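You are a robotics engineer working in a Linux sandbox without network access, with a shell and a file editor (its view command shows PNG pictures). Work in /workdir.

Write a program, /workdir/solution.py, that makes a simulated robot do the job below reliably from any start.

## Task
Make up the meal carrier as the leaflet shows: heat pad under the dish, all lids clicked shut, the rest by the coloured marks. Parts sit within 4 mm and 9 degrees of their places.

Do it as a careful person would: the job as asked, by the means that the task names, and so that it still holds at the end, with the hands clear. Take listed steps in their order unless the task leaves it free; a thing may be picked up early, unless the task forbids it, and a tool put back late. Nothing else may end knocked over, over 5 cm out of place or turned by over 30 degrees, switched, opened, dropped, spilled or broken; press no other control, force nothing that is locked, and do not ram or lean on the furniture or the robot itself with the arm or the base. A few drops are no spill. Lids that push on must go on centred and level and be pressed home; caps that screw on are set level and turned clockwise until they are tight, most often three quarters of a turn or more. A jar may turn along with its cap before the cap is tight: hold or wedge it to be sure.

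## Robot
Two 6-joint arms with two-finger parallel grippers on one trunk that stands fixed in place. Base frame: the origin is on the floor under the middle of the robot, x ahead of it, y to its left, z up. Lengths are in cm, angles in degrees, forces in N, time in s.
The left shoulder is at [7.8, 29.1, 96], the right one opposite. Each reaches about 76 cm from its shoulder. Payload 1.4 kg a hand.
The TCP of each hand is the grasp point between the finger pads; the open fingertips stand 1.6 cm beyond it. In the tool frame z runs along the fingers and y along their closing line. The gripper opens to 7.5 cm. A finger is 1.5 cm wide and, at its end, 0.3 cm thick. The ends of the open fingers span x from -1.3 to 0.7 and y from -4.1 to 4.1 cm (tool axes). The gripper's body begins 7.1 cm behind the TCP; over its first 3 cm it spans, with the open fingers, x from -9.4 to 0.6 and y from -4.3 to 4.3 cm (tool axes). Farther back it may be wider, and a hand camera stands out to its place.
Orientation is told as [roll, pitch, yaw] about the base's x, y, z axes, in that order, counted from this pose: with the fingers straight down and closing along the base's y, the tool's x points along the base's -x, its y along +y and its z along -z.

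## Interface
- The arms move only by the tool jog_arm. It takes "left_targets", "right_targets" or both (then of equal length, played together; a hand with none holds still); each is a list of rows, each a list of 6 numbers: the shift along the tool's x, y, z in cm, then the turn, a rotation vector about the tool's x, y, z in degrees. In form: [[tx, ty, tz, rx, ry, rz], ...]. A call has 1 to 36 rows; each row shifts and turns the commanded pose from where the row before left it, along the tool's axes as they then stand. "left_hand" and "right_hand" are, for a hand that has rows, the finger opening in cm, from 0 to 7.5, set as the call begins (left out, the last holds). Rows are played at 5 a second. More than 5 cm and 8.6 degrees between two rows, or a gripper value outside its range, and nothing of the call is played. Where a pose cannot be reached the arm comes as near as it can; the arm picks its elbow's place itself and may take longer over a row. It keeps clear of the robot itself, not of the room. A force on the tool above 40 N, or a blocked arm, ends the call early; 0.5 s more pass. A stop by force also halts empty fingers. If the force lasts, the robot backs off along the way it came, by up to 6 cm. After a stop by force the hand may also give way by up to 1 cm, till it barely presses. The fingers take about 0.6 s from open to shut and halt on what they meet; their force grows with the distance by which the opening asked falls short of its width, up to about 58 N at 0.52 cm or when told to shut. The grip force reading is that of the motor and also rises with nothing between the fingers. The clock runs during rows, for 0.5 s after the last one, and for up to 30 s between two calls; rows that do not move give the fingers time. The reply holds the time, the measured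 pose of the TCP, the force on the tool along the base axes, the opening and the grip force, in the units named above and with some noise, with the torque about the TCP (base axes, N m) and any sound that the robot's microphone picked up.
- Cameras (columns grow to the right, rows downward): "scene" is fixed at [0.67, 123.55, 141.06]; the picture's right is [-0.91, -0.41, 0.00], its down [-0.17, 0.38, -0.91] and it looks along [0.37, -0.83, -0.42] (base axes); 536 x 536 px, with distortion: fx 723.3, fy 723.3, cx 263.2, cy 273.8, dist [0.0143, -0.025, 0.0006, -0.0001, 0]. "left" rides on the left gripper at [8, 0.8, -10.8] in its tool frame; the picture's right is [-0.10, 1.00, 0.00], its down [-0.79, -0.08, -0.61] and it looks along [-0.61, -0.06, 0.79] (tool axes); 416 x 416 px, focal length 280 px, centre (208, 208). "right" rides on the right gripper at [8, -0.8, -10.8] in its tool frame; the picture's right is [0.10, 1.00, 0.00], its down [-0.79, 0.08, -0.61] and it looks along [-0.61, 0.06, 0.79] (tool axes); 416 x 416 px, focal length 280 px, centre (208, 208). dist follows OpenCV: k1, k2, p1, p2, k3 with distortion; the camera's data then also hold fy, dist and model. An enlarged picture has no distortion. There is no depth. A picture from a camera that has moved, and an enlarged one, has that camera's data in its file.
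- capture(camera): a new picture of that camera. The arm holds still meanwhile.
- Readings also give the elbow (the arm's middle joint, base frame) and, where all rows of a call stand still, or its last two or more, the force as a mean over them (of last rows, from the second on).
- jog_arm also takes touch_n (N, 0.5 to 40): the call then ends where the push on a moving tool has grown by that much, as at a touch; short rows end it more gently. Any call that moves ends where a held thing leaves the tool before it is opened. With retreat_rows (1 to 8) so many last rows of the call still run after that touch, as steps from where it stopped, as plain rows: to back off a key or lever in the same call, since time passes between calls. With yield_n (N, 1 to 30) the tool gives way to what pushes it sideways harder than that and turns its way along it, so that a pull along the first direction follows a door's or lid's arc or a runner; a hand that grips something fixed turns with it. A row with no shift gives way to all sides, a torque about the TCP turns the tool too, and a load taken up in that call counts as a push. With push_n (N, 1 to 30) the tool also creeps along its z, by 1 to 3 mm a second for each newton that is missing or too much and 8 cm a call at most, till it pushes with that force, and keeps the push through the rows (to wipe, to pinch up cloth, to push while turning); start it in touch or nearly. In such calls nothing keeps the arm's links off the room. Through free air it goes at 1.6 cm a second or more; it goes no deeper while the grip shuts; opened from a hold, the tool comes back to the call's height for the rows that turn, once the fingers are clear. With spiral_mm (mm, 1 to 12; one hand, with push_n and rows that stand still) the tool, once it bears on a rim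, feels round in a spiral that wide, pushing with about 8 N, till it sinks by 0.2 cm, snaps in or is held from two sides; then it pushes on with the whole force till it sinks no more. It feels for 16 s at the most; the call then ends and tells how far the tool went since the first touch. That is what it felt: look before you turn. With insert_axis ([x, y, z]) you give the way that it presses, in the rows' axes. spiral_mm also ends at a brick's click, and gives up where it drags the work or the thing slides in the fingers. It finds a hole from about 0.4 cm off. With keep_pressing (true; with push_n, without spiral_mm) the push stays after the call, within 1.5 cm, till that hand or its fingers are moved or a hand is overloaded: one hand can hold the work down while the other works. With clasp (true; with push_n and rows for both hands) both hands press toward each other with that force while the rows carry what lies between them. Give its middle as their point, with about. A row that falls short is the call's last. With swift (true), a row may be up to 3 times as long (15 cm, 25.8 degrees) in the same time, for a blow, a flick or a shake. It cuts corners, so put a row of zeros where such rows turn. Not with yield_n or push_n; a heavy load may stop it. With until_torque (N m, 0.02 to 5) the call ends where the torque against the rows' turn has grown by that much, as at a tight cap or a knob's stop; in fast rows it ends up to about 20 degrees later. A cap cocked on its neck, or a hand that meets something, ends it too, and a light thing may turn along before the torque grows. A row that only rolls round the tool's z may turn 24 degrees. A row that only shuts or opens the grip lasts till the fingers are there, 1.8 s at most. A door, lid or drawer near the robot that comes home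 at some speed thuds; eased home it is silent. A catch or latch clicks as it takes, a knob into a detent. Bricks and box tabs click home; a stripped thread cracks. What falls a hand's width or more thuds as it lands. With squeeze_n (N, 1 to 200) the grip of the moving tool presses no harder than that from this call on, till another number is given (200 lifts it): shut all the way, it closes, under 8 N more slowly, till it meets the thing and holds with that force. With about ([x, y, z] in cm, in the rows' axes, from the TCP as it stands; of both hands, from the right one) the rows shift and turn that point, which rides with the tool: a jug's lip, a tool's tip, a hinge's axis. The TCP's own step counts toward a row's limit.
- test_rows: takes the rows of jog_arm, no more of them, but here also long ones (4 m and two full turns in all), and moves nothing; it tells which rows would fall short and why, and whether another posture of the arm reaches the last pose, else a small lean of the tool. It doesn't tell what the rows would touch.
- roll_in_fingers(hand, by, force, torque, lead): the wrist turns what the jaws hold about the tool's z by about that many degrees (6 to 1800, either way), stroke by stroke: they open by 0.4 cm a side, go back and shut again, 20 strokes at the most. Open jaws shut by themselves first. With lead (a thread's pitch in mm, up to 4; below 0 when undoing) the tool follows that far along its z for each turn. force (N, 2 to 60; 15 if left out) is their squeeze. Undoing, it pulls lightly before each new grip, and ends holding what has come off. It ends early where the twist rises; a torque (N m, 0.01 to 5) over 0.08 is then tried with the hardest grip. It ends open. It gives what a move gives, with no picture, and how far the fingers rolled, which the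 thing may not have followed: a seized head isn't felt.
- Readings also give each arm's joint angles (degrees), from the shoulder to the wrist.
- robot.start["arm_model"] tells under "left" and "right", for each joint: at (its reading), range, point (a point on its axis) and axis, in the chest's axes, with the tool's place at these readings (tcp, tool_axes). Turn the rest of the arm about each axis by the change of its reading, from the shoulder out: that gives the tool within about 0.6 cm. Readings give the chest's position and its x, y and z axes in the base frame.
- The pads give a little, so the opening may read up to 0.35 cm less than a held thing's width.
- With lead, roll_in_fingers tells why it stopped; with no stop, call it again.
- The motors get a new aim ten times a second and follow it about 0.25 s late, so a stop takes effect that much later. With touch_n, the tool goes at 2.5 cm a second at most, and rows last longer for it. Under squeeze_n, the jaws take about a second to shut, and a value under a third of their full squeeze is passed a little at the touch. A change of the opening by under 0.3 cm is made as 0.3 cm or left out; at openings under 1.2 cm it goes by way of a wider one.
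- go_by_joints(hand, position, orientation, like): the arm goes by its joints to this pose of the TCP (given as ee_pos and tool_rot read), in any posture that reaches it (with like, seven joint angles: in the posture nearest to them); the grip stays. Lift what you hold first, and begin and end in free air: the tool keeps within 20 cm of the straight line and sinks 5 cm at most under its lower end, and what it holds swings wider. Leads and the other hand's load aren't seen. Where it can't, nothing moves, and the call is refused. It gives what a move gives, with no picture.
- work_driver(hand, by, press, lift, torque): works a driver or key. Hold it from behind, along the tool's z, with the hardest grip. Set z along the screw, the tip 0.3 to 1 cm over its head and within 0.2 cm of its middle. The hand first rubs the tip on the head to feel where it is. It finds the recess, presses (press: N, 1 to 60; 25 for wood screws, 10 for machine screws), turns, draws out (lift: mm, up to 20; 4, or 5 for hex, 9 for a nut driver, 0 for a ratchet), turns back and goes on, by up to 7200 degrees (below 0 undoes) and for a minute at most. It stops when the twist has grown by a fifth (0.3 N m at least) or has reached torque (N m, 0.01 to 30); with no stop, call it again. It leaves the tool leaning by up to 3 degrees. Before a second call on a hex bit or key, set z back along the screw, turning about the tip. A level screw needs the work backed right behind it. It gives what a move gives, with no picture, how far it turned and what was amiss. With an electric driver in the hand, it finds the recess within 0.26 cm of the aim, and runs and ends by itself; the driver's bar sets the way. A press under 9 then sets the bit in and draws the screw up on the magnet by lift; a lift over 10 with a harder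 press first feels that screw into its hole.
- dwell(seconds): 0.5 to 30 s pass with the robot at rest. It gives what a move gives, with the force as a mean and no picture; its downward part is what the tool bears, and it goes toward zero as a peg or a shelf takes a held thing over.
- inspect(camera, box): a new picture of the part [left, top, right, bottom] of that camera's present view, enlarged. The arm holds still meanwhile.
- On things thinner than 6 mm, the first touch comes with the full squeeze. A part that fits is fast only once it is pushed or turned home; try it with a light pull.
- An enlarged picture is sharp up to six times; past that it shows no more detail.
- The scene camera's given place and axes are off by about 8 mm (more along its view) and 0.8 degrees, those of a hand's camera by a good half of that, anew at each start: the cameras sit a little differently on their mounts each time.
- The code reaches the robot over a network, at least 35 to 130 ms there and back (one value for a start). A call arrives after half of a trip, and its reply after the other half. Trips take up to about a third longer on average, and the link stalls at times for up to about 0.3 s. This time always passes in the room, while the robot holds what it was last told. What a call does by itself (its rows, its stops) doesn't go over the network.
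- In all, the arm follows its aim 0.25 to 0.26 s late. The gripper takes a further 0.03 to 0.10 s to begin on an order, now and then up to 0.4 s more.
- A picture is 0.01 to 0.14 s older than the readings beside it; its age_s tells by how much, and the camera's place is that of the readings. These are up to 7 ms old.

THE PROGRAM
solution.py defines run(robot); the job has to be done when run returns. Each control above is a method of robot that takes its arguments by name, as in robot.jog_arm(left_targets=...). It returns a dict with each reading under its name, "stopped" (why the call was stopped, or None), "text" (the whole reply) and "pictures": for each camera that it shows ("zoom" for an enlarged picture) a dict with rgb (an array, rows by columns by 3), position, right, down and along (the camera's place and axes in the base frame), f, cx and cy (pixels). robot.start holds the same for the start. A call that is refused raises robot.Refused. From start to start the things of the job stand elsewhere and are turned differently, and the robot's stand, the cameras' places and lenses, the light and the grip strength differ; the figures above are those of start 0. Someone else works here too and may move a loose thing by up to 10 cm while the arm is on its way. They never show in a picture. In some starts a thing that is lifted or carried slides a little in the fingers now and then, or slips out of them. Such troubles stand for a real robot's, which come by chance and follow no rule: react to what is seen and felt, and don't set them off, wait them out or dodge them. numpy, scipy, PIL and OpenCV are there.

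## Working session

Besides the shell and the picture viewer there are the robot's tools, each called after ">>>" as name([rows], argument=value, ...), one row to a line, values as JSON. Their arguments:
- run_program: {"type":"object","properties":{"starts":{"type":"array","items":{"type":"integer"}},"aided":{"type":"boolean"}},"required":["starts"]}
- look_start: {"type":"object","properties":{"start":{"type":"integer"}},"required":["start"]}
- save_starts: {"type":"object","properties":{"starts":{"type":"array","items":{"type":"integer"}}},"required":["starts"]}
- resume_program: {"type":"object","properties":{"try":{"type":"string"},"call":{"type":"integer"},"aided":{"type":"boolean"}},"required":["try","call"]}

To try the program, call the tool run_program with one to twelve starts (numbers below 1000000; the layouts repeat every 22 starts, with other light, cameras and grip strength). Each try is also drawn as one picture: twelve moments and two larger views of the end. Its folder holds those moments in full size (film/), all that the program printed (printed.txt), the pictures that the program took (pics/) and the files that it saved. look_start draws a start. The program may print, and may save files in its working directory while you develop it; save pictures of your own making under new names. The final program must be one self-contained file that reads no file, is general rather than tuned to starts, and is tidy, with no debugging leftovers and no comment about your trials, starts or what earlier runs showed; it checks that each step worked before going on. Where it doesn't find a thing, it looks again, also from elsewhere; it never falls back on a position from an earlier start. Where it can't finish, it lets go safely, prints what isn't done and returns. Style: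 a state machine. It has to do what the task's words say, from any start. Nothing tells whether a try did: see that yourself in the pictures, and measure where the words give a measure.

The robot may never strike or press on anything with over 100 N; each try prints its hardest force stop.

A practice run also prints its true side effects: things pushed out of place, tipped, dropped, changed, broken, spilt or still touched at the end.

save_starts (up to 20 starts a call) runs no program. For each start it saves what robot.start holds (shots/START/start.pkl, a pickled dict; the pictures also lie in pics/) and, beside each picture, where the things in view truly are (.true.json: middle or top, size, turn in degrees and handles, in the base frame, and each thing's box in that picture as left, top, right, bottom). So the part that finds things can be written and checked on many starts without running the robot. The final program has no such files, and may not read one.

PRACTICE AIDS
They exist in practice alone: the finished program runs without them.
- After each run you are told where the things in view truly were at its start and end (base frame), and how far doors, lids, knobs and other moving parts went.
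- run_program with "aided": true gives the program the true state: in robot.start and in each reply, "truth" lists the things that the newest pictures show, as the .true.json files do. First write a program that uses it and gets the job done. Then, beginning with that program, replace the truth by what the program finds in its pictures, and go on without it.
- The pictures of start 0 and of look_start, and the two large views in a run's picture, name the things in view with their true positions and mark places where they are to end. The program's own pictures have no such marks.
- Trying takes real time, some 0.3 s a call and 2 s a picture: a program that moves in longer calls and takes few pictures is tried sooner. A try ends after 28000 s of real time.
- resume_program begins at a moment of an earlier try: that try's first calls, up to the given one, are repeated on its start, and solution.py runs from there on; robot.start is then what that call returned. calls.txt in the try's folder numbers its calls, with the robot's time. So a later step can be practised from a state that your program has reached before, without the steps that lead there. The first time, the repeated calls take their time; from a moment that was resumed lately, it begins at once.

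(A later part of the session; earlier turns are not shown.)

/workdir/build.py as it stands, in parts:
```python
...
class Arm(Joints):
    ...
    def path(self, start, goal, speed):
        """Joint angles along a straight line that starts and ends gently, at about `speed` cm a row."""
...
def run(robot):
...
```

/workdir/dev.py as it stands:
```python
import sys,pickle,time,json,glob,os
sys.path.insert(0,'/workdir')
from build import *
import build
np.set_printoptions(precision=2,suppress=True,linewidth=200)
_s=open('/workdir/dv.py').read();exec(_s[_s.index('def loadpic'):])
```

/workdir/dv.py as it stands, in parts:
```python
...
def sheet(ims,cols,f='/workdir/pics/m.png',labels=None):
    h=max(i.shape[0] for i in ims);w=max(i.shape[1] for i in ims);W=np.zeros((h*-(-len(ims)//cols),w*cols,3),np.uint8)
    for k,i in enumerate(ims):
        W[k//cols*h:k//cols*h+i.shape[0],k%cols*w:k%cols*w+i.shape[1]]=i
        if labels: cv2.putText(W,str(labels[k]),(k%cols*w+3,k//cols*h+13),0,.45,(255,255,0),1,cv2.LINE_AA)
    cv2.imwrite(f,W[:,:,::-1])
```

```bash
cd /workdir && sed -n 585,640p runs/044_start127/calls.txt | tr '\n' ';'; echo; echo; sed -n 715,790p runs/044_start133/calls.txt | tr '\n' ';'; echo; echo; sed -n 125,360p runs/044_start133/calls.txt | awk '{printf "%s:%s:%s ", $1,$2,substr($4,1,3)}'; echo; ls runs/044_start133/pics | grep png | sort -n | tr '\n' ' ' | cut -c1-3000; sed -n 1,60p src/f_arm.py
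```

```text
585 1062.9 s inspect;586 1064.4 s jog_arm;587 1066.2 s jog_arm;588 1068.1 s jog_arm;589 1070.6 s jog_arm;590 1071.8 s jog_arm;591 1074.3 s jog_arm;592 1074.4 s capture;593 1074.5 s inspect;594 1078.5 s jog_arm;595 1078.5 s capture;596 1082.1 s jog_arm;597 1084.2 s jog_arm;598 1085.0 s jog_arm;599 1087.5 s jog_arm;600 1088.4 s jog_arm;601 1089.4 s jog_arm;602 1090.3 s jog_arm;603 1091.1 s go_by_joints;604 1092.3 s jog_arm;605 1094.1 s jog_arm;606 1095.2 s jog_arm;607 1098.0 s jog_arm;608 1101.2 s jog_arm;609 1101.3 s capture;610 1104.3 s jog_arm;611 1104.4 s capture;612 1107.7 s jog_arm;613 1107.7 s capture;614 1112.1 s jog_arm;615 1112.2 s capture;616 1115.7 s jog_arm;617 1117.1 s jog_arm;618 1118.4 s jog_arm;619 1120.4 s jog_arm;620 1121.2 s jog_arm;621 1123.3 s jog_arm;622 1123.4 s capture;623 1126.9 s jog_arm;624 1127.0 s capture;625 1127.1 s inspect;626 1129.8 s jog_arm;627 1131.2 s jog_arm;628 1131.2 s capture;629 1131.4 s inspect;630 1133.0 s jog_arm;631 1134.7 s jog_arm;632 1136.7 s jog_arm;633 1138.7 s jog_arm;634 1139.8 s jog_arm;635 1142.4 s jog_arm;636 1142.5 s capture;637 1142.6 s inspect;638 1148.2 s jog_arm;639 1152.5 s jog_arm;640 1152.5 s capture;

715 1258.9 s capture;716 1259.1 s inspect;717 1261.5 s jog_arm;718 1261.5 s capture;719 1261.7 s inspect;720 1263.7 s jog_arm;721 1265.7 s jog_arm;722 1266.9 s jog_arm;723 1269.1 s jog_arm;724 1269.1 s capture;725 1269.3 s inspect;726 1276.6 s jog_arm;727 1276.6 s capture;728 1279.6 s jog_arm;729 1281.0 s jog_arm;730 1282.4 s jog_arm;731 1284.5 s jog_arm;732 1285.3 s jog_arm;733 1287.5 s jog_arm;734 1287.5 s capture;735 1290.4 s jog_arm;736 1291.6 s jog_arm;737 1292.4 s go_by_joints;738 1293.5 s jog_arm;739 1295.3 s jog_arm;740 1296.5 s jog_arm;741 1299.4 s jog_arm;742 1303.4 s jog_arm;743 1303.5 s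 capture;744 1306.5 s jog_arm;745 1306.5 s capture;746 1310.0 s jog_arm;747 1310.0 s capture;748 1313.9 s jog_arm;749 1314.0 s capture;750 1317.2 s jog_arm;751 1318.5 s jog_arm;752 1320.5 s jog_arm;753 1321.3 s jog_arm;754 1322.0 s jog_arm;755 1324.2 s jog_arm;756 1324.3 s capture;757 1332.2 s jog_arm;758 1332.2 s capture;759 1332.4 s inspect;760 1334.9 s jog_arm;761 1336.3 s jog_arm;762 1337.7 s jog_arm;763 1339.0 s jog_arm;764 1340.4 s jog_arm;765 1340.5 s capture;766 1340.6 s inspect;767 1342.3 s jog_arm;768 1343.7 s jog_arm;769 1345.0 s jog_arm;770 1346.8 s jog_arm;771 1348.8 s jog_arm;772 1350.1 s jog_arm;773 1351.5 s jog_arm;774 1352.7 s jog_arm;775 1355.2 s jog_arm;776 1355.3 s capture;777 1355.5 s inspect;778 1360.7 s jog_arm;779 1365.8 s jog_arm;780 1365.9 s capture;781 1369.6 s jog_arm;782 1371.0 s jog_arm;783 1372.3 s jog_arm;784 1373.7 s jog_arm;785 1375.1 s jog_arm;786 1377.1 s jog_arm;787 1377.8 s jog_arm;788 1379.8 s jog_arm;789 1382.0 s jog_arm;790 1384.2 s jog_arm;

125:243.2:cap 126:243.4:ins 127:249.6:jog 128:249.7:cap 129:252.5:jog 130:253.9:jog 131:254.7:jog 132:256.8:jog 133:256.9:cap 134:265.2:jog 135:268.5:jog 136:268.6:cap 137:268.8:ins 138:271.6:jog 139:271.6:cap 140:271.8:ins 141:273.6:jog 142:275.3:jog 143:277.1:jog 144:278.9:jog 145:280.9:jog 146:282.8:jog 147:285.4:jog 148:285.5:cap 149:285.6:ins 150:288.0:jog 151:289.4:jog 152:289.4:cap 153:289.6:ins 154:291.3:jog 155:292.7:jog 156:294.1:jog 157:295.4:jog 158:297.2:jog 159:299.2:jog 160:301.1:jog 161:303.7:jog 162:303.8:cap 163:304.0:ins 164:306.7:jog 165:306.8:cap 166:307.0:ins 167:308.7:jog 168:310.5:jog 169:312.4:jog 170:314.4:jog 171:316.4:jog 172:319.0:jog 173:319.0:cap 174:319.2:ins 175:321.6:jog 176:321.6:cap 177:321.8:ins 178:323.5:jog 179:324.9:jog 180:326.3:jog 181:328.0:jog 182:330.0:jog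 183:332.0:jog 184:333.9:jog 185:336.1:jog 186:336.2:cap 187:336.4:ins 188:338.7:jog 189:338.8:cap 190:338.9:ins 191:340.7:jog 192:342.1:jog 193:343.4:jog 194:344.8:jog 195:346.2:jog 196:347.6:jog 197:349.3:jog 198:351.1:jog 199:352.9:jog 200:354.8:jog 201:356.8:jog 202:359.0:jog 203:359.1:cap 204:359.2:ins 205:362.0:jog 206:362.1:cap 207:362.2:ins 208:364.0:jog 209:365.4:jog 210:367.2:jog 211:368.9:jog 212:370.7:jog 213:372.7:jog 214:374.6:jog 215:376.6:jog 216:384.8:jog 217:388.4:jog 218:390.7:jog 219:393.1:jog 220:394.9:jog 221:396.0:jog 222:398.4:jog 223:401.8:jog 224:401.9:cap 225:404.9:jog 226:405.0:cap 227:408.0:jog 228:408.1:cap 229:416.2:jog 230:416.3:cap 231:418.9:jog 232:420.3:jog 233:421.7:jog 234:422.4:jog 235:424.6:jog 236:424.7:cap 237:432.9:jog 238:436.3:jog 239:436.4:cap 240:436.5:ins 241:439.3:jog 242:440.7:jog 243:440.7:cap 244:440.9:ins 245:442.6:jog 246:444.4:jog 247:446.2:jog 248:447.9:jog 249:449.9:jog 250:451.9:jog 251:453.8:jog 252:456.6:jog 253:456.7:cap 254:456.9:ins 255:459.2:jog 256:459.3:cap 257:459.5:ins 258:461.2:jog 259:462.6:jog 260:464.4:jog 261:466.1:jog 262:467.9:jog 263:469.9:jog 264:471.8:jog 265:474.0:jog 266:474.1:cap 267:474.3:ins 268:477.1:jog 269:478.4:jog 270:478.5:cap 271:478.6:ins 272:480.4:jog 273:481.8:jog 274:483.1:jog 275:484.5:jog 276:485.9:jog 277:487.6:jog 278:489.4:jog 279:491.2:jog 280:493.2:jog 281:495.1:jog 282:497.7:jog 283:497.8:cap 284:497.9:ins 285:500.8:jog 286:500.8:cap 287:501.0:ins 288:502.8:jog 289:504.1:jog 290:505.5:jog 291:506.9:jog 292:508.2:jog 293:510.0:jog 294:511.8:jog 295:513.5:jog 296:515.5:jog 297:517.5:jog 298:520.1:jog 299:520.1:cap 300:520.3:ins 301:523.1:jog 302:524.5:jog 303:524.5:cap 304:524.7:ins 305:526.4:jog 306:528.2:jog 307:530.0:jog 308:531.8:jog 309:533.7:jog 310:535.9:jog 311:536.0:cap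 312:536.1:ins 313:538.5:jog 314:539.9:jog 315:541.3:jog 316:541.3:cap 317:541.5:ins 318:543.2:jog 319:545.0:jog 320:546.9:jog 321:548.9:jog 322:550.9:jog 323:559.0:jog 324:562.6:jog 325:565.0:jog 326:567.2:jog 327:568.4:jog 328:570.8:jog 329:574.2:jog 330:574.2:cap 331:577.3:jog 332:577.3:cap 333:580.4:jog 334:580.4:cap 335:588.6:jog 336:588.7:cap 337:591.3:jog 338:592.7:jog 339:594.0:jog 340:594.8:jog 341:597.0:jog 342:597.0:cap 343:605.3:jog 344:608.5:jog 345:608.5:cap 346:608.7:ins 347:611.5:jog 348:612.8:jog 349:612.9:cap 350:613.0:ins 351:614.7:jog 352:616.1:jog 353:617.5:jog 354:618.8:jog 355:620.2:jog 356:622.0:jog 357:623.8:jog 358:625.7:jog 359:627.7:jog 360:629.9:jog 
000_left.png 000_right.png 000_scene.png 002_left.png 005_left.png 007_left.png 010_left.png 012_left.png 015_left.png 017_left.png 020_left.png 023_left.png 025_left.png 027_left.png 030_left.png 032_left.png 034_left.png 037_left.png 041_right.png 044_right.png 046_right.png 049_right.png 051_right.png 054_right.png 056_right.png 059_right.png 062_right.png 064_right.png 067_right.png 069_right.png 072_right.png 074_right.png 076_right.png 079_right.png 082_zoom.png 085_left.png 092_left.png 096_left.png 097_zoom.png 101_left.png 102_zoom.png 114_left.png 115_zoom.png 117_left.png 118_zoom.png 126_left.png 127_zoom.png 130_left.png 137_left.png 140_left.png 141_zoom.png 143_left.png 144_zoom.png 151_left.png 152_zoom.png 154_left.png 160_left.png 163_left.png 164_zoom.png 167_left.png 168_zoom.png 176_left.png 177_zoom.png 181_left.png 182_zoom.png 192_left.png 193_zoom.png 195_left.png 196_zoom.png 203_left.png 204_zoom.png 207_left.png 208_zoom.png 217_left.png 218_zoom.png 221_left.png 222_zoom.png 236_left.png 237_zoom.png 239_left.png 240_zoom.png 259_left.png 261_left.png 263_left.png 265_left.png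 272_left.png 275_left.png 276_zoom.png 279_left.png 280_zoom.png 290_left.png 291_zoom.png 293_left.png 294_zoom.png 304_left.png 305_zoom.png 308_left.png 309_zoom.png 322_left.png 323_zoom.png 325_left.png 326_zoom.png 339_left.png 340_zoom.png 343_left.png 344_zoom.png 351_left.png 352_zoom.png 356_left.png 357_zoom.png 372_left.png 374_left.png 376_left.png 378_left.png 384_left.png 388_left.png 389_zoom.png 392_left.png 393_zoom.png 404_left.png 405_zoom.png 407_left.png 408_zoom.png 418_left.png 419_zoom.png 422_left.png 423_zoom.png 431_left.png 432_zoom.png 436_right.png 443_right.png 445_right.png 446_zoom.png 453_right.png 454_zoom.png 465_right.png 466_zoom.png 469_left.png 471_left.png 481_left.png 483_left.png 484_zoom.png 492_left.png 493_zoom.png 500_left.png 501_zoom.png 505_right.png 514_right.png 516_right.png 517_zoom.png 530_left.png 536_left.png 538_left.png 539_zoom.png 541_left.png 542_zoom.png 554_left.png 555_zoom.png 558_left.png 568_left.png 570_left.png 571_zoom.png 573_left.png 574_zoom.png 588_left.png 589_zoom.png 593_right.png 600_right.png 602_right.png 603_zoom.png 606_right.png 607_zoom.png 614_right.png 615_zoom.png 619_left.png 624_left.png 626_left.png 627_zoom.png 629_left.png 630_zoom.png 641_left.png 642_zoom.png 644_left.png 651_left.png 653_left.png 654_zoom.png 656_left.png 657_zoom.png 670_left.png 671_zoom.png 673_left.png 681_left.png 683_left.png 684_zoom.png 686_left.png 687_zoom.png 694_left.png 695_zoom.png 698_right.png 708_right.png 710_right.png 711_zoom.png 715_right.png 716_zoom.png 736_right.png 737_zoom.png 739_right.png 744_right.png 746_right.png 747_zoom.png 752_right.png 753_zoom.png 760_right.png 761_zoom.png 764_left.png 769_left.png 771_left.png 772_zoom.png 774_left.png 775_zoom.png 780_left.png 781_zoom.png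 783_left.png 791_left.png 800_left.png 802_left.png 804_left.png 806_left

class Arm(Joints):
    """An arm that knows where its hand truly is.

    A Kalman filter, fed by the carrier's edges in the hand camera's pictures, holds what
    the readings miss: offsets, gains and sag of the joints, the place of the arm's base
    in the world, that of the fingers on the wrist, and a rest that is valid near the last picture.
    """
    BASE, HAND, LOCAL, STRETCH = slice(15, 21), slice(21, 27), slice(27, 33), slice(33, 39)
    DOUBT = np.array([2.5] * 6 + [0.15] * 6 + [0.5] * 3 + [3, 3, 3, 0.1, 0.1, 5]
                     + [0.06, 0.06, 0.06, 0.4, 0.4, 0.4] + [0.07, 0.07, 0.07, 0.15, 0.15, 0.15] + [0.5] * 6)

    def __init__(self, robot, hand):
        super().__init__(robot, hand)
        self.given_mount = inverse(read_pose(robot.start, hand)) @ camera_pose(robot.start["pictures"][hand])
        self.mount = self.given_mount
        self.side = 1 if hand == "left" else -1
        self.base = np.eye(4)
        start = read_pose(robot.start, hand)
        self.rest = start if self.side * start[1, 3] > 35 else hand_pose((26, self.side * 29, 104), 0, 20)
        self.partner = None
        self.errors = np.zeros(len(self.DOUBT))
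        self.covariance = np.diag(self.DOUBT ** 2)
        self.seen_at = self.q
        self.picture, self.balance = None, np.ones(3)

    def kept(self, q):
        return math.exp(-np.linalg.norm(q - self.seen_at) / 20)

    def tool_at(self, q, errors=None):
        """The true pose of the TCP in the world at these joint angles."""
        errors = self.errors if errors is None else errors
        upper, fore, hand = np.sin(np.radians(np.cumsum(q[1:4]) - [0, self.kin.straight, 0]))
        bent = q + errors[:6] + errors[6:12] * (q - [0, 45, 60, 55, 0, 0]) / 50
        bent[1:4] += errors[12:15] * [upper + fore - 1.7, fore - 1, hand - 0.35]
        stretch = np.maximum(np.array([32, 22]) - (q[ELBOW] - self.kin.straight), 0) / 10
        bent[:3] += errors[self.STRETCH].reshape(3, 2) @ stretch
        pose = nudged(np.eye(4), errors[self.BASE]) @ self.base @ self.kin.forward(bent)
        return nudged(pose, errors[self.LOCAL] * self.kept(q)) @ nudged(np.eye(4), errors[self.HAND])

    @property
    def tool(self):
        return self.tool_at(self.q)

    def solve(self, goal, rounds=4):
        nominal = inverse(self.base) @ goal
        for _ in range(rounds):
            q = self.kin.backward(nominal)
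            nominal = self.kin.forward(q) @ inverse(self.tool_at(q)) @ goal
        return self.kin.backward(nominal)

    def nearest(self, goal):
        """The joint angles for the goal, which is drawn toward the shoulder if it is too far."""
        inward = (self.base @ self.kin.shoulder)[:2, 3] - goal[:2, 3]
        for step in np.linspace(0, 0.4, 60):
            q = self.solve(shift(*(step * inward)) @ goal, 2)
            if q[2] - self.kin.straight > 9:
                break
        return self.kin.limited(self.solve(shift(*(step * inward)) @ goal), 3)
```

```bash
cd /workdir && sed -n 60,200p src/f_arm.py; cat src/e_joints.py
```

```text
    def path(self, start, goal, speed):
        """Joint angles along a straight line that starts and ends gently, at about `speed` cm a row."""
        (first, from_yaw), (last, to_yaw) = (split_yaw(pose) for pose in (start, goal))
        step = difference(last, first)
        length = max(np.linalg.norm(step[:3]), np.linalg.norm(step[3:]) / 2, abs(to_yaw - from_yaw) / 2)
        shares = np.linspace(0, 1, int(1.2 * length / speed) + 3)[1:]
        path = []
        for share in shares - 0.08 * np.sin(2 * np.pi * shares):
            pose = nudged(first, share * step)
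            path.append(self.nearest(nudged(pose, [0, 0, 0, 0, 0, from_yaw + share * (to_yaw - from_yaw)])))
        return path

    def move(self, goal, speed=3.0):
        self.follow(self.path(self.tool, goal, speed))

    def rise(self, height):
        self.move(shift(z=height) @ self.tool, 1.2)

    def joint_step(self, carried, goal, joints, turning=0.0):
        """The step of the given joints that brings a carried frame to the goal; its lean matters least."""
        weight = np.array([1, 1, 1, 0.03, 0.03, 0.002 + 0.017 * turning])
        a = slopes(lambda q: self.tool_at(q) @ carried, self.q) * weight[:, None] * np.isin(range(6), joints)
        miss = difference(goal, self.tool @ carried) * weight
        return np.linalg.solve(a.T @ a + 1e-4 * np.eye(6), a.T @ miss)

    def slant(self, carried):
        """How a carried frame moves for each cm that the shoulder alone lowers it, and the shoulder's step for that."""
        motion = slopes(lambda q: self.tool_at(q) @ carried, self.q)[:3, SHOULDER]
        return motion / -motion[2], np.eye(6)[SHOULDER] / -motion[2]

    def settle(self, carried, goal, tolerance, heights, turning=0.0):
        """Brings a carried frame to within `heights` above the goal, and to where the shoulder alone would take
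        it to the goal; says whether it came near. Its yaw is judged at the distance `turning`."""
        for attempt in range(13):
            way, _ = self.slant(carried)
            height = (self.tool @ carried)[2, 3] - goal[2, 3]
            level = heights[0] <= height <= heights[1]
            target = shift(*(-way * (height if level else np.mean(heights)))) @ goal
            miss = difference(target, self.tool @ carried)
            off = max(math.hypot(*miss[:2]), abs(math.radians(miss[5])) * turning)
            askew = np.linalg.norm(miss[3:]) > (2 if turning else 4)
            if level and not askew and off < tolerance * (1 if attempt < 8 else 2):
                return True
            if askew or math.hypot(*miss[:2]) > 0.7 or abs(miss[2]) > 0.7:
                self.move(target @ inverse(carried), 1.0)
            elif level:
                step = self.joint_step(carried, target, WRIST + [SHOULDER], turning)
                self.tap(step * np.isin(range(6), WRIST))
            else:
                self.tap(self.joint_step(carried, target, WRIST + [SHOULDER], turning))
        return False

    def creep(self, carried, goal, turning=0.0):
        """A short move of a carried frame without the first joint; says how far it went up."""
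        start = (self.tool @ carried)[2, 3]
        count = int(abs(goal[2, 3] - start) / 0.5) + 3
        step = self.joint_step(carried, goal, WRIST + [SHOULDER, ELBOW], turning)
        self.follow(np.linspace(self.q, self.q + step, count)[1:], learn=False)
        went = (self.tool @ carried)[2, 3] - start
        if went / (goal[2, 3] - start) > 0.5:
            self.learn()
        return went

    def press(self, carried, force):
        """Pushes straight down at a carried frame for a moment: each joint's command leads by its share of the load."""
        levers = np.degrees(slopes(lambda q: self.tool_at(q) @ carried, self.q)[2]) / 100
        rest = self.relaxed(self.q, self.command)
        shares = np.r_[0.1:1:10j, 1, 1, 1, 0.7, 0.4, 0.2, 0, 0]
        self.play(rest - np.outer(shares, force * levers / self.STIFFNESS))

    def photograph(self):
        self.picture = self.robot.capture(camera=self.hand)["pictures"][self.hand]
        self.note(self.kin.backward(camera_pose(self.picture) @ inverse(self.given_mount)))
        kept = np.ones(len(self.errors))
        kept[self.LOCAL] = 0.9 * self.kept(self.q)
        self.errors *= kept
        self.covariance = self.covariance * np.outer(kept, kept) + np.diag((1 - kept ** 2) * self.DOUBT ** 2)
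        self.seen_at = self.q
        return self.view()

    def view(self):
        """The last picture, with the camera's pose as it is known now."""
        view = View(self.picture, self.tool @ self.mount, self.balance)
        for piece in finger_pieces(self.width):
            view.cover(apply(self.tool, piece))
        return view

    def pieces(self):
        """The corners of convex pieces that cover the whole arm."""
        frame, joints = self.tool, apply(self.base, self.kin.skeleton(self.q))
        ball = disc(None, 6, -5, 5).corners
        return ([apply(frame, piece) for piece in finger_pieces(self.width) + HAND_PIECES]
                + [np.vstack([start + ball, end + ball]) for start, end in zip(joints, joints[1:])])

    def rebase(self, change):
        """Takes over a change of the world frame."""
        known = nudged(np.eye(4), self.errors[self.BASE])
        self.base = inverse(known) @ change @ known @ self.base

    def register(self, view, carrier, others, reaches=(5, 3, 2, 2)):
        """Corrects the arm's model and the view's pose by the carrier's edges, if they fit."""
        frame = self.tool
        lever = -np.eye(6)
        lever[:3, 3:] = np.radians(np.cross(frame[:3, 3], np.eye(3)))
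        effect = lever @ slopes(lambda errors: self.tool_at(self.q, errors), self.errors)
        expected = effect @ self.covariance @ effect.T
        fit = Fit(carrier, np.eye(4), expected, [view], others, reaches)
        if fit.hits >= 40 and fit.quality > 0.55:
            gain = self.covariance @ effect.T @ np.linalg.inv(expected)
            start, goal = self.errors, inverse(fit.pose) @ frame
            for _ in range(3):
                miss = lever @ difference(goal, self.tool) + effect @ (self.errors - start)
                self.errors = start + gain @ miss
            self.covariance = self.covariance - gain @ (expected - fit.covariance) @ gain.T
            view.pose = self.tool @ self.mount
        return fit

    def find_fingers(self, pictures):
        """Measures where the camera sits on the hand; in the mean of the pictures only the fingers stay sharp."""
        mean = dict(pictures[0], rgb=np.mean([picture["rgb"] for picture in pictures], axis=0))
        view = View(mean, self.mount, np.ones(3))
        fit = Fit(make_fingers(), np.eye(4), spread(0.5, 0.5, 0.5, 0.4, 0.4, 0.4), [view],
                  reaches=(26, 18, 12, 8, 5, 3, 2, 2))
        if fit.quality > 0.6:
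            self.mount = inverse(fit.pose) @ self.mount
        return fit.quality > 0.6


def hand_pose(position, yaw, tilt, lean=0.0):
    """With tilt the fingers point forward; lean turns their closing line out of the level."""
    return shift(*position) @ turn("z", yaw) @ turn("y", -tilt) @ turn("x", lean) @ FINGERS_DOWN


def split_yaw(pose):
    """A hand's pose turned back to yaw zero, and its yaw."""
    yaw = math.degrees(math.atan2(-pose[0, 1], pose[1, 1]))
    return nudged(pose, [0, 0, 0, 0, 0, -yaw]), yaw


SHOULDER, ELBOW, WRIST = 1, 2, [3, 4, 5]


class Interrupted(Exception):
    """The robot has stopped a move: the hand met something, or lost what it held."""


class Joints:
    """Drives one arm by its joint angles and makes up for their friction.

    A joint at rest stays put while its command is within a band, `sag` +- `friction` from its reading.
    """
    BACKLASH = np.array([0.13, 0, 0, 0, 0, 0])
    STIFFNESS = np.array([1.4, 1.4, 1.4, 0.17, 0.17, 0.17])  # N m a degree

    def __init__(self, robot, hand):
        self.robot, self.hand = robot, hand
        self.kin = Kinematics(robot.start["arm_model"][hand], np.array(robot.start["chest position"]))
        self.sag = self.unloaded_sag = np.array([0, 0.05, -0.7, 0.35, 0, 0])
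        self.friction = np.array([0.35, 1.75, 1.0, 1.15, 1.15, 0.9])
        self.sag_doubt = np.full(6, 0.3)
        self.breakaway = {1: np.full(6, 0.2), -1: np.full(6, 0.2)}
        self.q = self.kin.backward(read_pose(robot.start, hand))
        self.sliding = np.zeros(6), np.zeros(6)
        self.heard = ""
        self.take(robot.start)
        self.command, self.commanded_pose = self.motors, self.kin.forward(self.motors)

    def take(self, reply):
        """Keeps the readings of a reply; the TCP's place refines the rounded joint angles."""
        q = self.kin.angles(reply[self.hand + "_joint angles"])
        weight = np.array([100, 100, 100, 25, 25, 25])
        a = slopes(self.kin.forward, q) * weight[:, None]
        miss = difference(read_pose(reply, self.hand), self.kin.forward(q)) * weight
        self.note(q + np.linalg.solve(a.T @ a + np.eye(6) * 1000, a.T @ miss))
        self.width = reply[self.hand + "_grip_width"]
        self.force = np.array(reply.get(self.hand + "_mean force", reply[self.hand + "_ft_force"]))

    def note(self, motors):
        self.motors = motors
        self.q = np.clip(self.q, motors - self.BACKLASH, motors + self.BACKLASH)

    def relaxed(self, q, command):
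        """The command in the middle of each joint's band; a joint with backlash keeps its command."""
        return np.where(self.BACKLASH > 0, command, q + self.sag)

    def steps(self, start, goal):
        """Commands from one to another that are at most a row apart."""
        step = difference(self.kin.forward(goal), self.kin.forward(start))
        if np.linalg.norm(step[:3]) < 4.8 and np.linalg.norm(step[3:]) < 8.3:
            return [goal]
        return self.steps(start, (start + goal) / 2) + self.steps((start + goal) / 2, goal)

    def row_to(self, command):
        """The next row. The robot takes rows to two decimals, so the rounding is made and kept track of here."""
        row = difference(inverse(self.commanded_pose) @ self.kin.forward(command), np.eye(4)).round(2)
        self.command, self.commanded_pose = command, self.commanded_pose @ nudged(np.eye(4), row)
        return row.tolist()

    def play(self, commands, grip=None, **options):
        """Plays the commanded joint angles, one a row, or more rows where the step is too long."""
        commands = [self.command] + [self.kin.limited(command, 0.5) for command in commands]
        commands = [step for start, goal in zip(commands, commands[1:]) for step in self.steps(start, goal)]
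        if grip is not None:
            options[self.hand + "_hand"] = float(np.clip(grip, 0, OPEN))
        for first in range(0, len(commands), 36):
            rows = [self.row_to(command) for command in commands[first:first + 36]]
            reply = self.robot.jog_arm(**{self.hand + "_targets": rows}, **options)
            self.take(reply)
            self.heard += reply["text"]
            if reply["stopped"] or "out of reach" in reply["text"]:
                self.back_off(0.8 if reply["stopped"] else 0)
                raise Interrupted(reply["stopped"] or "a pose was out of reach")

    def stay(self, rows, **options):
        self.play([self.command] * rows, **options)

    def shut(self, squeeze):
        """Closes the fingers on a thing, whose weight will then change the sag."""
        for _ in range(6):
            before = self.width
            self.stay(1, grip=0, squeeze_n=squeeze)
            if before - self.width < 0.05:
                break
        self.unloaded_sag, self.sag_doubt = self.sag, self.sag_doubt + [0, 0.4, 0.4, 0.3, 0.1, 0.1]

    def release(self, opening):
        self.sag, self.sag_doubt = self.unloaded_sag, self.sag_doubt + 0.1
        self.play([self.relaxed(self.q, self.command)] * 3, grip=opening)

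    def back_off(self, height):
        """After a call that has changed the robot's commanded pose: rises, and makes that pose known again."""
        start = self.kin.forward(self.motors)
        row = (0.75 * start[2, :3]).tolist() + [0, 0, 0]
        for _ in range(10):
            if self.kin.forward(self.motors)[2, 3] >= start[2, 3] + height:
                break
            self.take(self.robot.jog_arm(**{self.hand + "_targets": [row] * 2}))
        command = self.kin.limited(self.motors + self.sag, 0.5)
        pose = self.kin.forward(command)
        angles = Rotation.from_matrix((pose @ FINGERS_DOWN)[:3, :3]).as_euler("xyz", degrees=True)
        with contextlib.suppress(self.robot.Refused):
            self.take(self.robot.go_by_joints(hand=self.hand, position=pose[:3, 3].tolist(),
                                              orientation=angles.tolist(), like=self.kin.reading(command)))
        self.command, self.commanded_pose = command, pose

    def follow(self, path, learn=True, **options):
        """Moves the links through the joint angles of the path; each motor leads by its friction."""
        commands, way, run, anchor = [], np.zeros(6), np.zeros(6), self.q
        start, lead = self.q, self.command - self.q
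        for q in path:
            step = np.where(np.abs(q - anchor) > 0.06, q - anchor, 0)
            turned = (step != 0) & (np.sign(step) != way)
            way = np.where(turned, np.sign(step), way)
            run = np.where(turned, 0, run) + np.abs(step)
            lead = np.where(turned, self.sag + way * (self.friction + self.BACKLASH), lead)
            if not commands:
                commands.append(anchor + lead)
            commands.append(q + lead)
            anchor = anchor + step
        last = commands[-1]
        self.play(commands + [last] * 2 + [self.relaxed(path[-1], last)], **options)
        self.sag_doubt = np.hypot(self.sag_doubt, 0.004 * np.linalg.norm(path[-1] - start))
        self.sliding = last - self.motors, way * (run > 0.35)
        if learn:
            self.learn()

    def learn(self):
        """Corrects the bands of the joints that were sliding at the end of the last move."""
        lag, way = self.sliding
        miss = np.clip(lag - self.sag - way * self.friction, -0.6 - 2 * self.sag_doubt, 0.6 + 2 * self.sag_doubt)
        variance = np.minimum(self.sag_doubt ** 2 + 0.02, 0.5)
        gain = np.abs(way) * variance / (variance + 0.08)
        self.sag = self.sag + gain * miss
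        self.friction = np.clip(self.friction + 0.3 * way * (1 - gain) * miss, 0.15, 3)
        self.sag_doubt = np.sqrt(variance * (1 - gain))

    def tap(self, step):
        """Makes a very small step: the command leaves the band for a moment only."""
        way = np.sign(step) * (np.abs(step) > 0.06)
        start, middle = self.q, self.relaxed(self.q + step * np.abs(way), self.command)
        breakaway = np.where(way > 0, self.breakaway[1], self.breakaway[-1])
        pulse = self.relaxed(start, self.command) + way * (self.friction + breakaway + np.abs(step) / 0.8)
        self.play([pulse, pulse, middle, middle])
        went = (self.q - start) * way
        short = np.where(went < 0.03, np.maximum(np.abs(step), 0.3), np.abs(step) - went)
        for sign, values in self.breakaway.items():
            values += 0.7 * np.clip(short, -0.5, 0.5) * (way == sign)
```

```bash
cd /workdir && cat > pv.py <<'E'
from dev import *
def picmap(run):
    calls=[int(l.split()[0]) for l in open(run+'/calls.txt') if l.split()[3] in('capture','inspect')]
    pics=sorted([p for p in glob.glob(run+'/pics/*.png') if not os.path.basename(p).startswith('000')],key=lambda p:int(os.path.basename(p).split('_')[0]))
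    assert len(calls)==len(pics),(len(calls),len(pics))
    return dict(zip(calls,pics))
if __name__=='__main__':
    ims=[];lab=[];size=int(os.environ.get('S',400))
    for a in sys.argv[1:]:
        if '_' in a: run='runs/'+a;M=picmap(run);continue
        c=list(M)[int(a)] if int(a)<0 else int(a)
        ims.append(cv2.resize(cv2.imread(M[c])[...,::-1],(size,size),interpolation=cv2.INTER_AREA));lab.append(f'{run[-3:]}:{c}')
    sheet(ims,int(os.environ.get('C',4)),labels=lab)
E
S=330 C=4 python3 pv.py 044_start127 595 609 611 615 044_start133 734 743 745 749 139 140 163 166
```

```text
(no output)
```

View /workdir/pics/m.png

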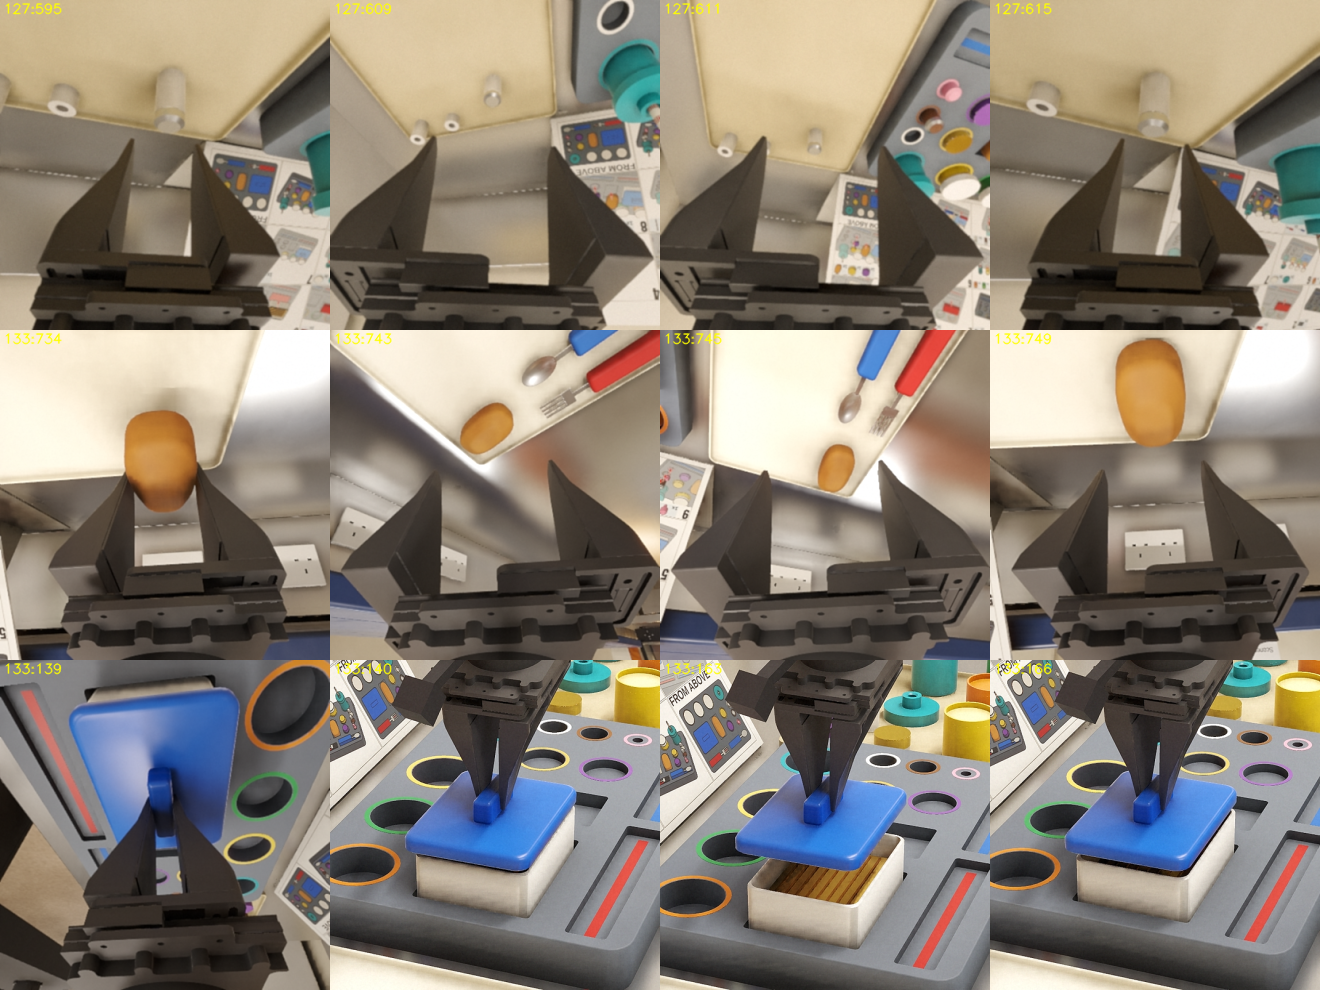

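```bash
cd /workdir && a=""; for s in 124 125 126 127 128 129 130 131 132 133 134 135; do a="$a 044_start$s -5"; done; S=400 C=4 python3 pv.py $a && cp pics/m.png pics/end_left.png; a=""; for s in 124 125 126 127 128 129 130 131 132 133 134 135; do a="$a 044_start$s -2"; done; S=400 C=4 python3 pv.py $a && cp pics/m.png pics/end_right.png; cat stub.py; sed -n 1,200p harness.py
```

```text
import sys;sys.path.insert(0,'/workdir')
import harness
def run(robot): harness.go(robot)
import sys,pickle,time,os,traceback,re,json
sys.path.insert(0,'/workdir')
import build
from build import *
np.set_printoptions(precision=2,suppress=True,linewidth=200)
class Proxy:
    def __init__(s,r,n=0): s.r=r;s.n=n;s.start=r.start;s.Refused=r.Refused;s.log=[];s.t=0
    def __getattr__(s,k):
        f=getattr(s.r,k)
        def g(**kw):
            s.n+=1;rep=f(**kw);s.t=rep.get('time_s',s.t)
            for p in rep.get('pictures',{}).values(): p['call']=s.n
            s.log.append((s.n,k,kw,{a:b for a,b in rep.items() if a!='pictures'}))
            if k not in('capture','inspect'):
                extra=[l for l in rep['text'].split('\n') if not re.match(r'(left_|right_|time_s|chest |left joints|right joints)',l) and l.strip()]
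                if rep.get('stopped') or extra: print('   !',s.n,rep.get('stopped'),extra)
            return rep
        return g
FITS=[];P=None
_vi=View.__init__
def vi(s,picture,pose,balance): _vi(s,picture,pose,balance);s.call=picture.get('call');s.balance=balance;s.pic=picture
View.__init__=vi
_fi=Fit.__init__
def fi(s,thing,guess,cov,views,others=(),*a,**k):
    _fi(s,thing,guess,cov,views,others,*a,**k)
    if not QUIET[0]: note(s,thing,guess,views,others)
def locate(thing,guess,cov,views,others):
    old=QUIET[0];QUIET[0]=True;s=_lo(thing,guess,cov,views,others);QUIET[0]=old
    if not old: note(s,thing,guess,views,others)
    return s
_lo=build.locate;build.locate=locate
def note(s,thing,guess,views,others):
    for v in views:
        FITS.append(dict(call=v.call,name=thing.name,pose=s.pose,guess=guess,view=v.pose,hits=s.hits,count=s.count,balance=v.balance,free=np.packbits(v.free>.5),others=[(o.name,o.pose) for o in others if o is not thing]))
        if not os.path.exists(f'v{v.call}.pkl'): pickle.dump(dict(v.pic,rgb=cv2.imencode('.png',v.pic['rgb'])[1]),open(f'v{v.call}.pkl','wb'))
    if thing.name=='carrier' and (s.count<40 or s.quality>.7 and np.abs(difference(s.pose,guess)[:3]).max()<.2): return
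    v=views[0] if views else None
    print(f'   fit@{v.call if v else 0} {thing.name} {s.hits}/{s.count} d',difference(s.pose,guess),'' if thing.name=='carrier' else f'at {s.pose[:3,3]} lean {lean_of(s.pose):.1f}')
Fit.__init__=fi
QUIET=[False]
def quiet(cls,name):
    f=getattr(cls,name)
    def g(*a,**k):
        old=QUIET[0];QUIET[0]=True
        try: return f(*a,**k)
        finally: QUIET[0]=old
    setattr(cls,name,g)
quiet(World,'claim');quiet(World,'confirm');quiet(World,'calibrate')
_se=Arm.settle
def se(s,carried,goal,tol,*a,**k):
    n=P.n;m0=difference(goal,s.tool@carried);r=_se(s,carried,goal,tol,*a,**k);m=difference(goal,s.tool@carried);print(f'   settle {P.n-n} calls',m0[:3],'->',np.r_[m[:2]+m[2]*s.slant(carried)[0][:2],m[2:]]);return r
Arm.settle=se
_ri=Arm.rise
def ri(s,h,*a,**k):
    t=s.tool;r=_ri(s,h,*a,**k);print(f'   rise {h:.2f} ->',difference(s.tool@TIP,t@TIP)[:3],'F',s.force.round(0),'w',s.width);return r
Arm.rise=ri
_cr=Arm.creep
def cr(s,carried,goal,*a,**k):
    t=s.tool@carried;r=_cr(s,carried,goal,*a,**k);print(f'   creep from',difference(t,goal)[:3],'to',difference(s.tool@carried,goal)[:3],'z %.2f'%(s.tool@carried)[2,3],'F',s.force.round(0));return r
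Arm.creep=cr
DROP=dict(parts={},job=None,state=None)
_pl=Joints.play
def pl(s,commands,grip=None,**o):
    job=DROP['job']
    if job and job.part and job.held is not None and DROP['state']=='carry' and job.part.name in DROP['parts'] and len(commands)>8:
        share=DROP['parts'].pop(job.part.name);commands=list(commands);k=int(2+share*(len(commands)-5));w=s.width
        _pl(s,commands[:k]);t=s.tool@job.held;print('   FORCED DROP',job.part.name,'at',t[:3,3])
        _pl(s,commands[k:k+3],grip=min(w+1.5,7.5));_pl(s,[s.command]*4,grip=0);raise Interrupted('forced drop')
    return _pl(s,commands,grip,**o)
Joints.play=pl
_cf=World.claim_fallen
def cf(s,part,views,place):
    t=time.time();r=_cf(s,part,views,place)
    print(f'   fallen {part.name} at',place,[v.call for v in views],f'merit {r[0]:.3f}','' if r[1] is None else f'{apply(r[1],part.tint.middle)} lean {lean_of(r[1]):.0f} axis {r[1][:3,2]}',f'{time.time()-t:.0f}s')
    if r[1] is not None:
        for v in views: FITS.append(dict(call=v.call,name=part.name,pose=r[1],guess=r[1],view=v.pose,hits=0,count=0,balance=v.balance,free=np.packbits(v.free>.5),others=[(o.name,o.pose) for o in s.things()]))
    return r
World.claim_fallen=cf
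def save(job,name):
    for a in job.world.arms+[job.world.side]: a.robot=None
    rb=getattr(job,'robot',None);job.robot=None
    pickle.dump((job,name),open(f'ck{P.n}.pkl','wb'));job.robot=rb
    for a in job.world.arms+[job.world.side]: a.robot=P
def go(robot,resume=None,stop=None,prepare=None,drops=None):
    global P
    t0=time.time();real=sys.stdout;sys.stdout=open('log.txt','w')
    if isinstance(resume,list):
        def off(c):
            j=pickle.load(open(f'/workdir/runs/{c[0]}/ck{c[1]}.pkl','rb'))[0]
            if 'left_ee_pos' not in robot.start: return 0
            return sum(np.abs(a.kin.forward(a.motors)[:3,3]-robot.start[a.hand+'_ee_pos']).sum() for a in j.world.arms)
        resume=min(resume,key=off)
    if resume:
        job,name=pickle.load(open(f'/workdir/runs/{resume[0]}/ck{resume[1]}.pkl','rb'));P=Proxy(robot,resume[1]);job.robot=P
        for a in job.world.arms+[job.world.side]: a.robot=P
        fresh=make_parts(job.world.carrier)
        job.world.leaflet.head=None;job.world.leaflet.least_merit=.04;job.world.leaflet.aliases=[np.eye(4)]
        for t,q in [(job.world.carrier,make_carrier())]+[(t,make_tray()) for t in job.world.trays]+[(p.stand,q.stand) for p,q in zip(job.world.parts,fresh) if p.stand]:
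            vars(t).update({k:v for k,v in vars(q).items() if k!='pose'})
        for p,q in zip(job.world.parts,fresh):
            for k,v in vars(q).items():
                if k not in('pose','done','tries','host','stand','snapped','last_place','stops','misses','squeezed') or not hasattr(p,k): setattr(p,k,v)
        state=getattr(job,name)
        for k,v in dict(stops=0,failures=0,surveyed=True,reviews=0,source=None).items(): vars(job).setdefault(k,v)
    else: P=Proxy(robot);job=Job(P);state=job.survey
    if prepare: state=prepare(job,state) or state
    try:
        while state:
            name=state.__name__
            if name!='survey': save(job,name)
            if stop and stop(job,name): break
            if name!='choose': print(f'[{P.n} t={P.t:.0f} r={time.time()-t0:.0f}] {name} {job.part.name if job.part else ""}',flush=True)
            DROP.update(job=job,state=name)
            if drops: DROP['parts']=drops
            try: state=state()
            except Unfinished as e:
                if drops is None: raise
                print('   SKIPPED',e);bad=[job.part];job.reviews=9
                for p in job.world.parts:
                    if p in bad or p.host in bad: p.done=True;bad.append(p)
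                state=job.choose
            except Interrupted as e: print('   INTERRUPTED',e);state=job.recover
            if name=='choose' and state and state.__name__=='approach':
                T=job.transfer;g=T.grip;print(f'== {job.part.name} try {job.part.tries} {T.arm.hand} cost {T.cost:.2f} tilt {180-lean_of(g.pose):.0f} src lean {lean_of(job.part.pose):.0f} twist {g.twist} lean {g.lean} depth {T.depth:.1f} sag',T.arm.sag,T.arm.friction)
    except Exception as e:
        if isinstance(e,Unfinished): print('UNFINISHED',e)
        else: traceback.print_exc(file=sys.stdout)
    finally:
        pickle.dump((FITS,P.log),open('log.pkl','wb'));end=f'END {P.n} {P.t} {time.time()-t0:.0f} tries {"".join(str(p.tries) for p in job.world.parts)} not done {sum(not p.done for p in job.world.parts)}'
        print(end);sys.stdout.close();sys.stdout=real;print(end,[l.strip()[:150] for l in open('log.txt') if l.startswith('UNFIN') or 'SKIPPED' in l or 'Error' in l])
```

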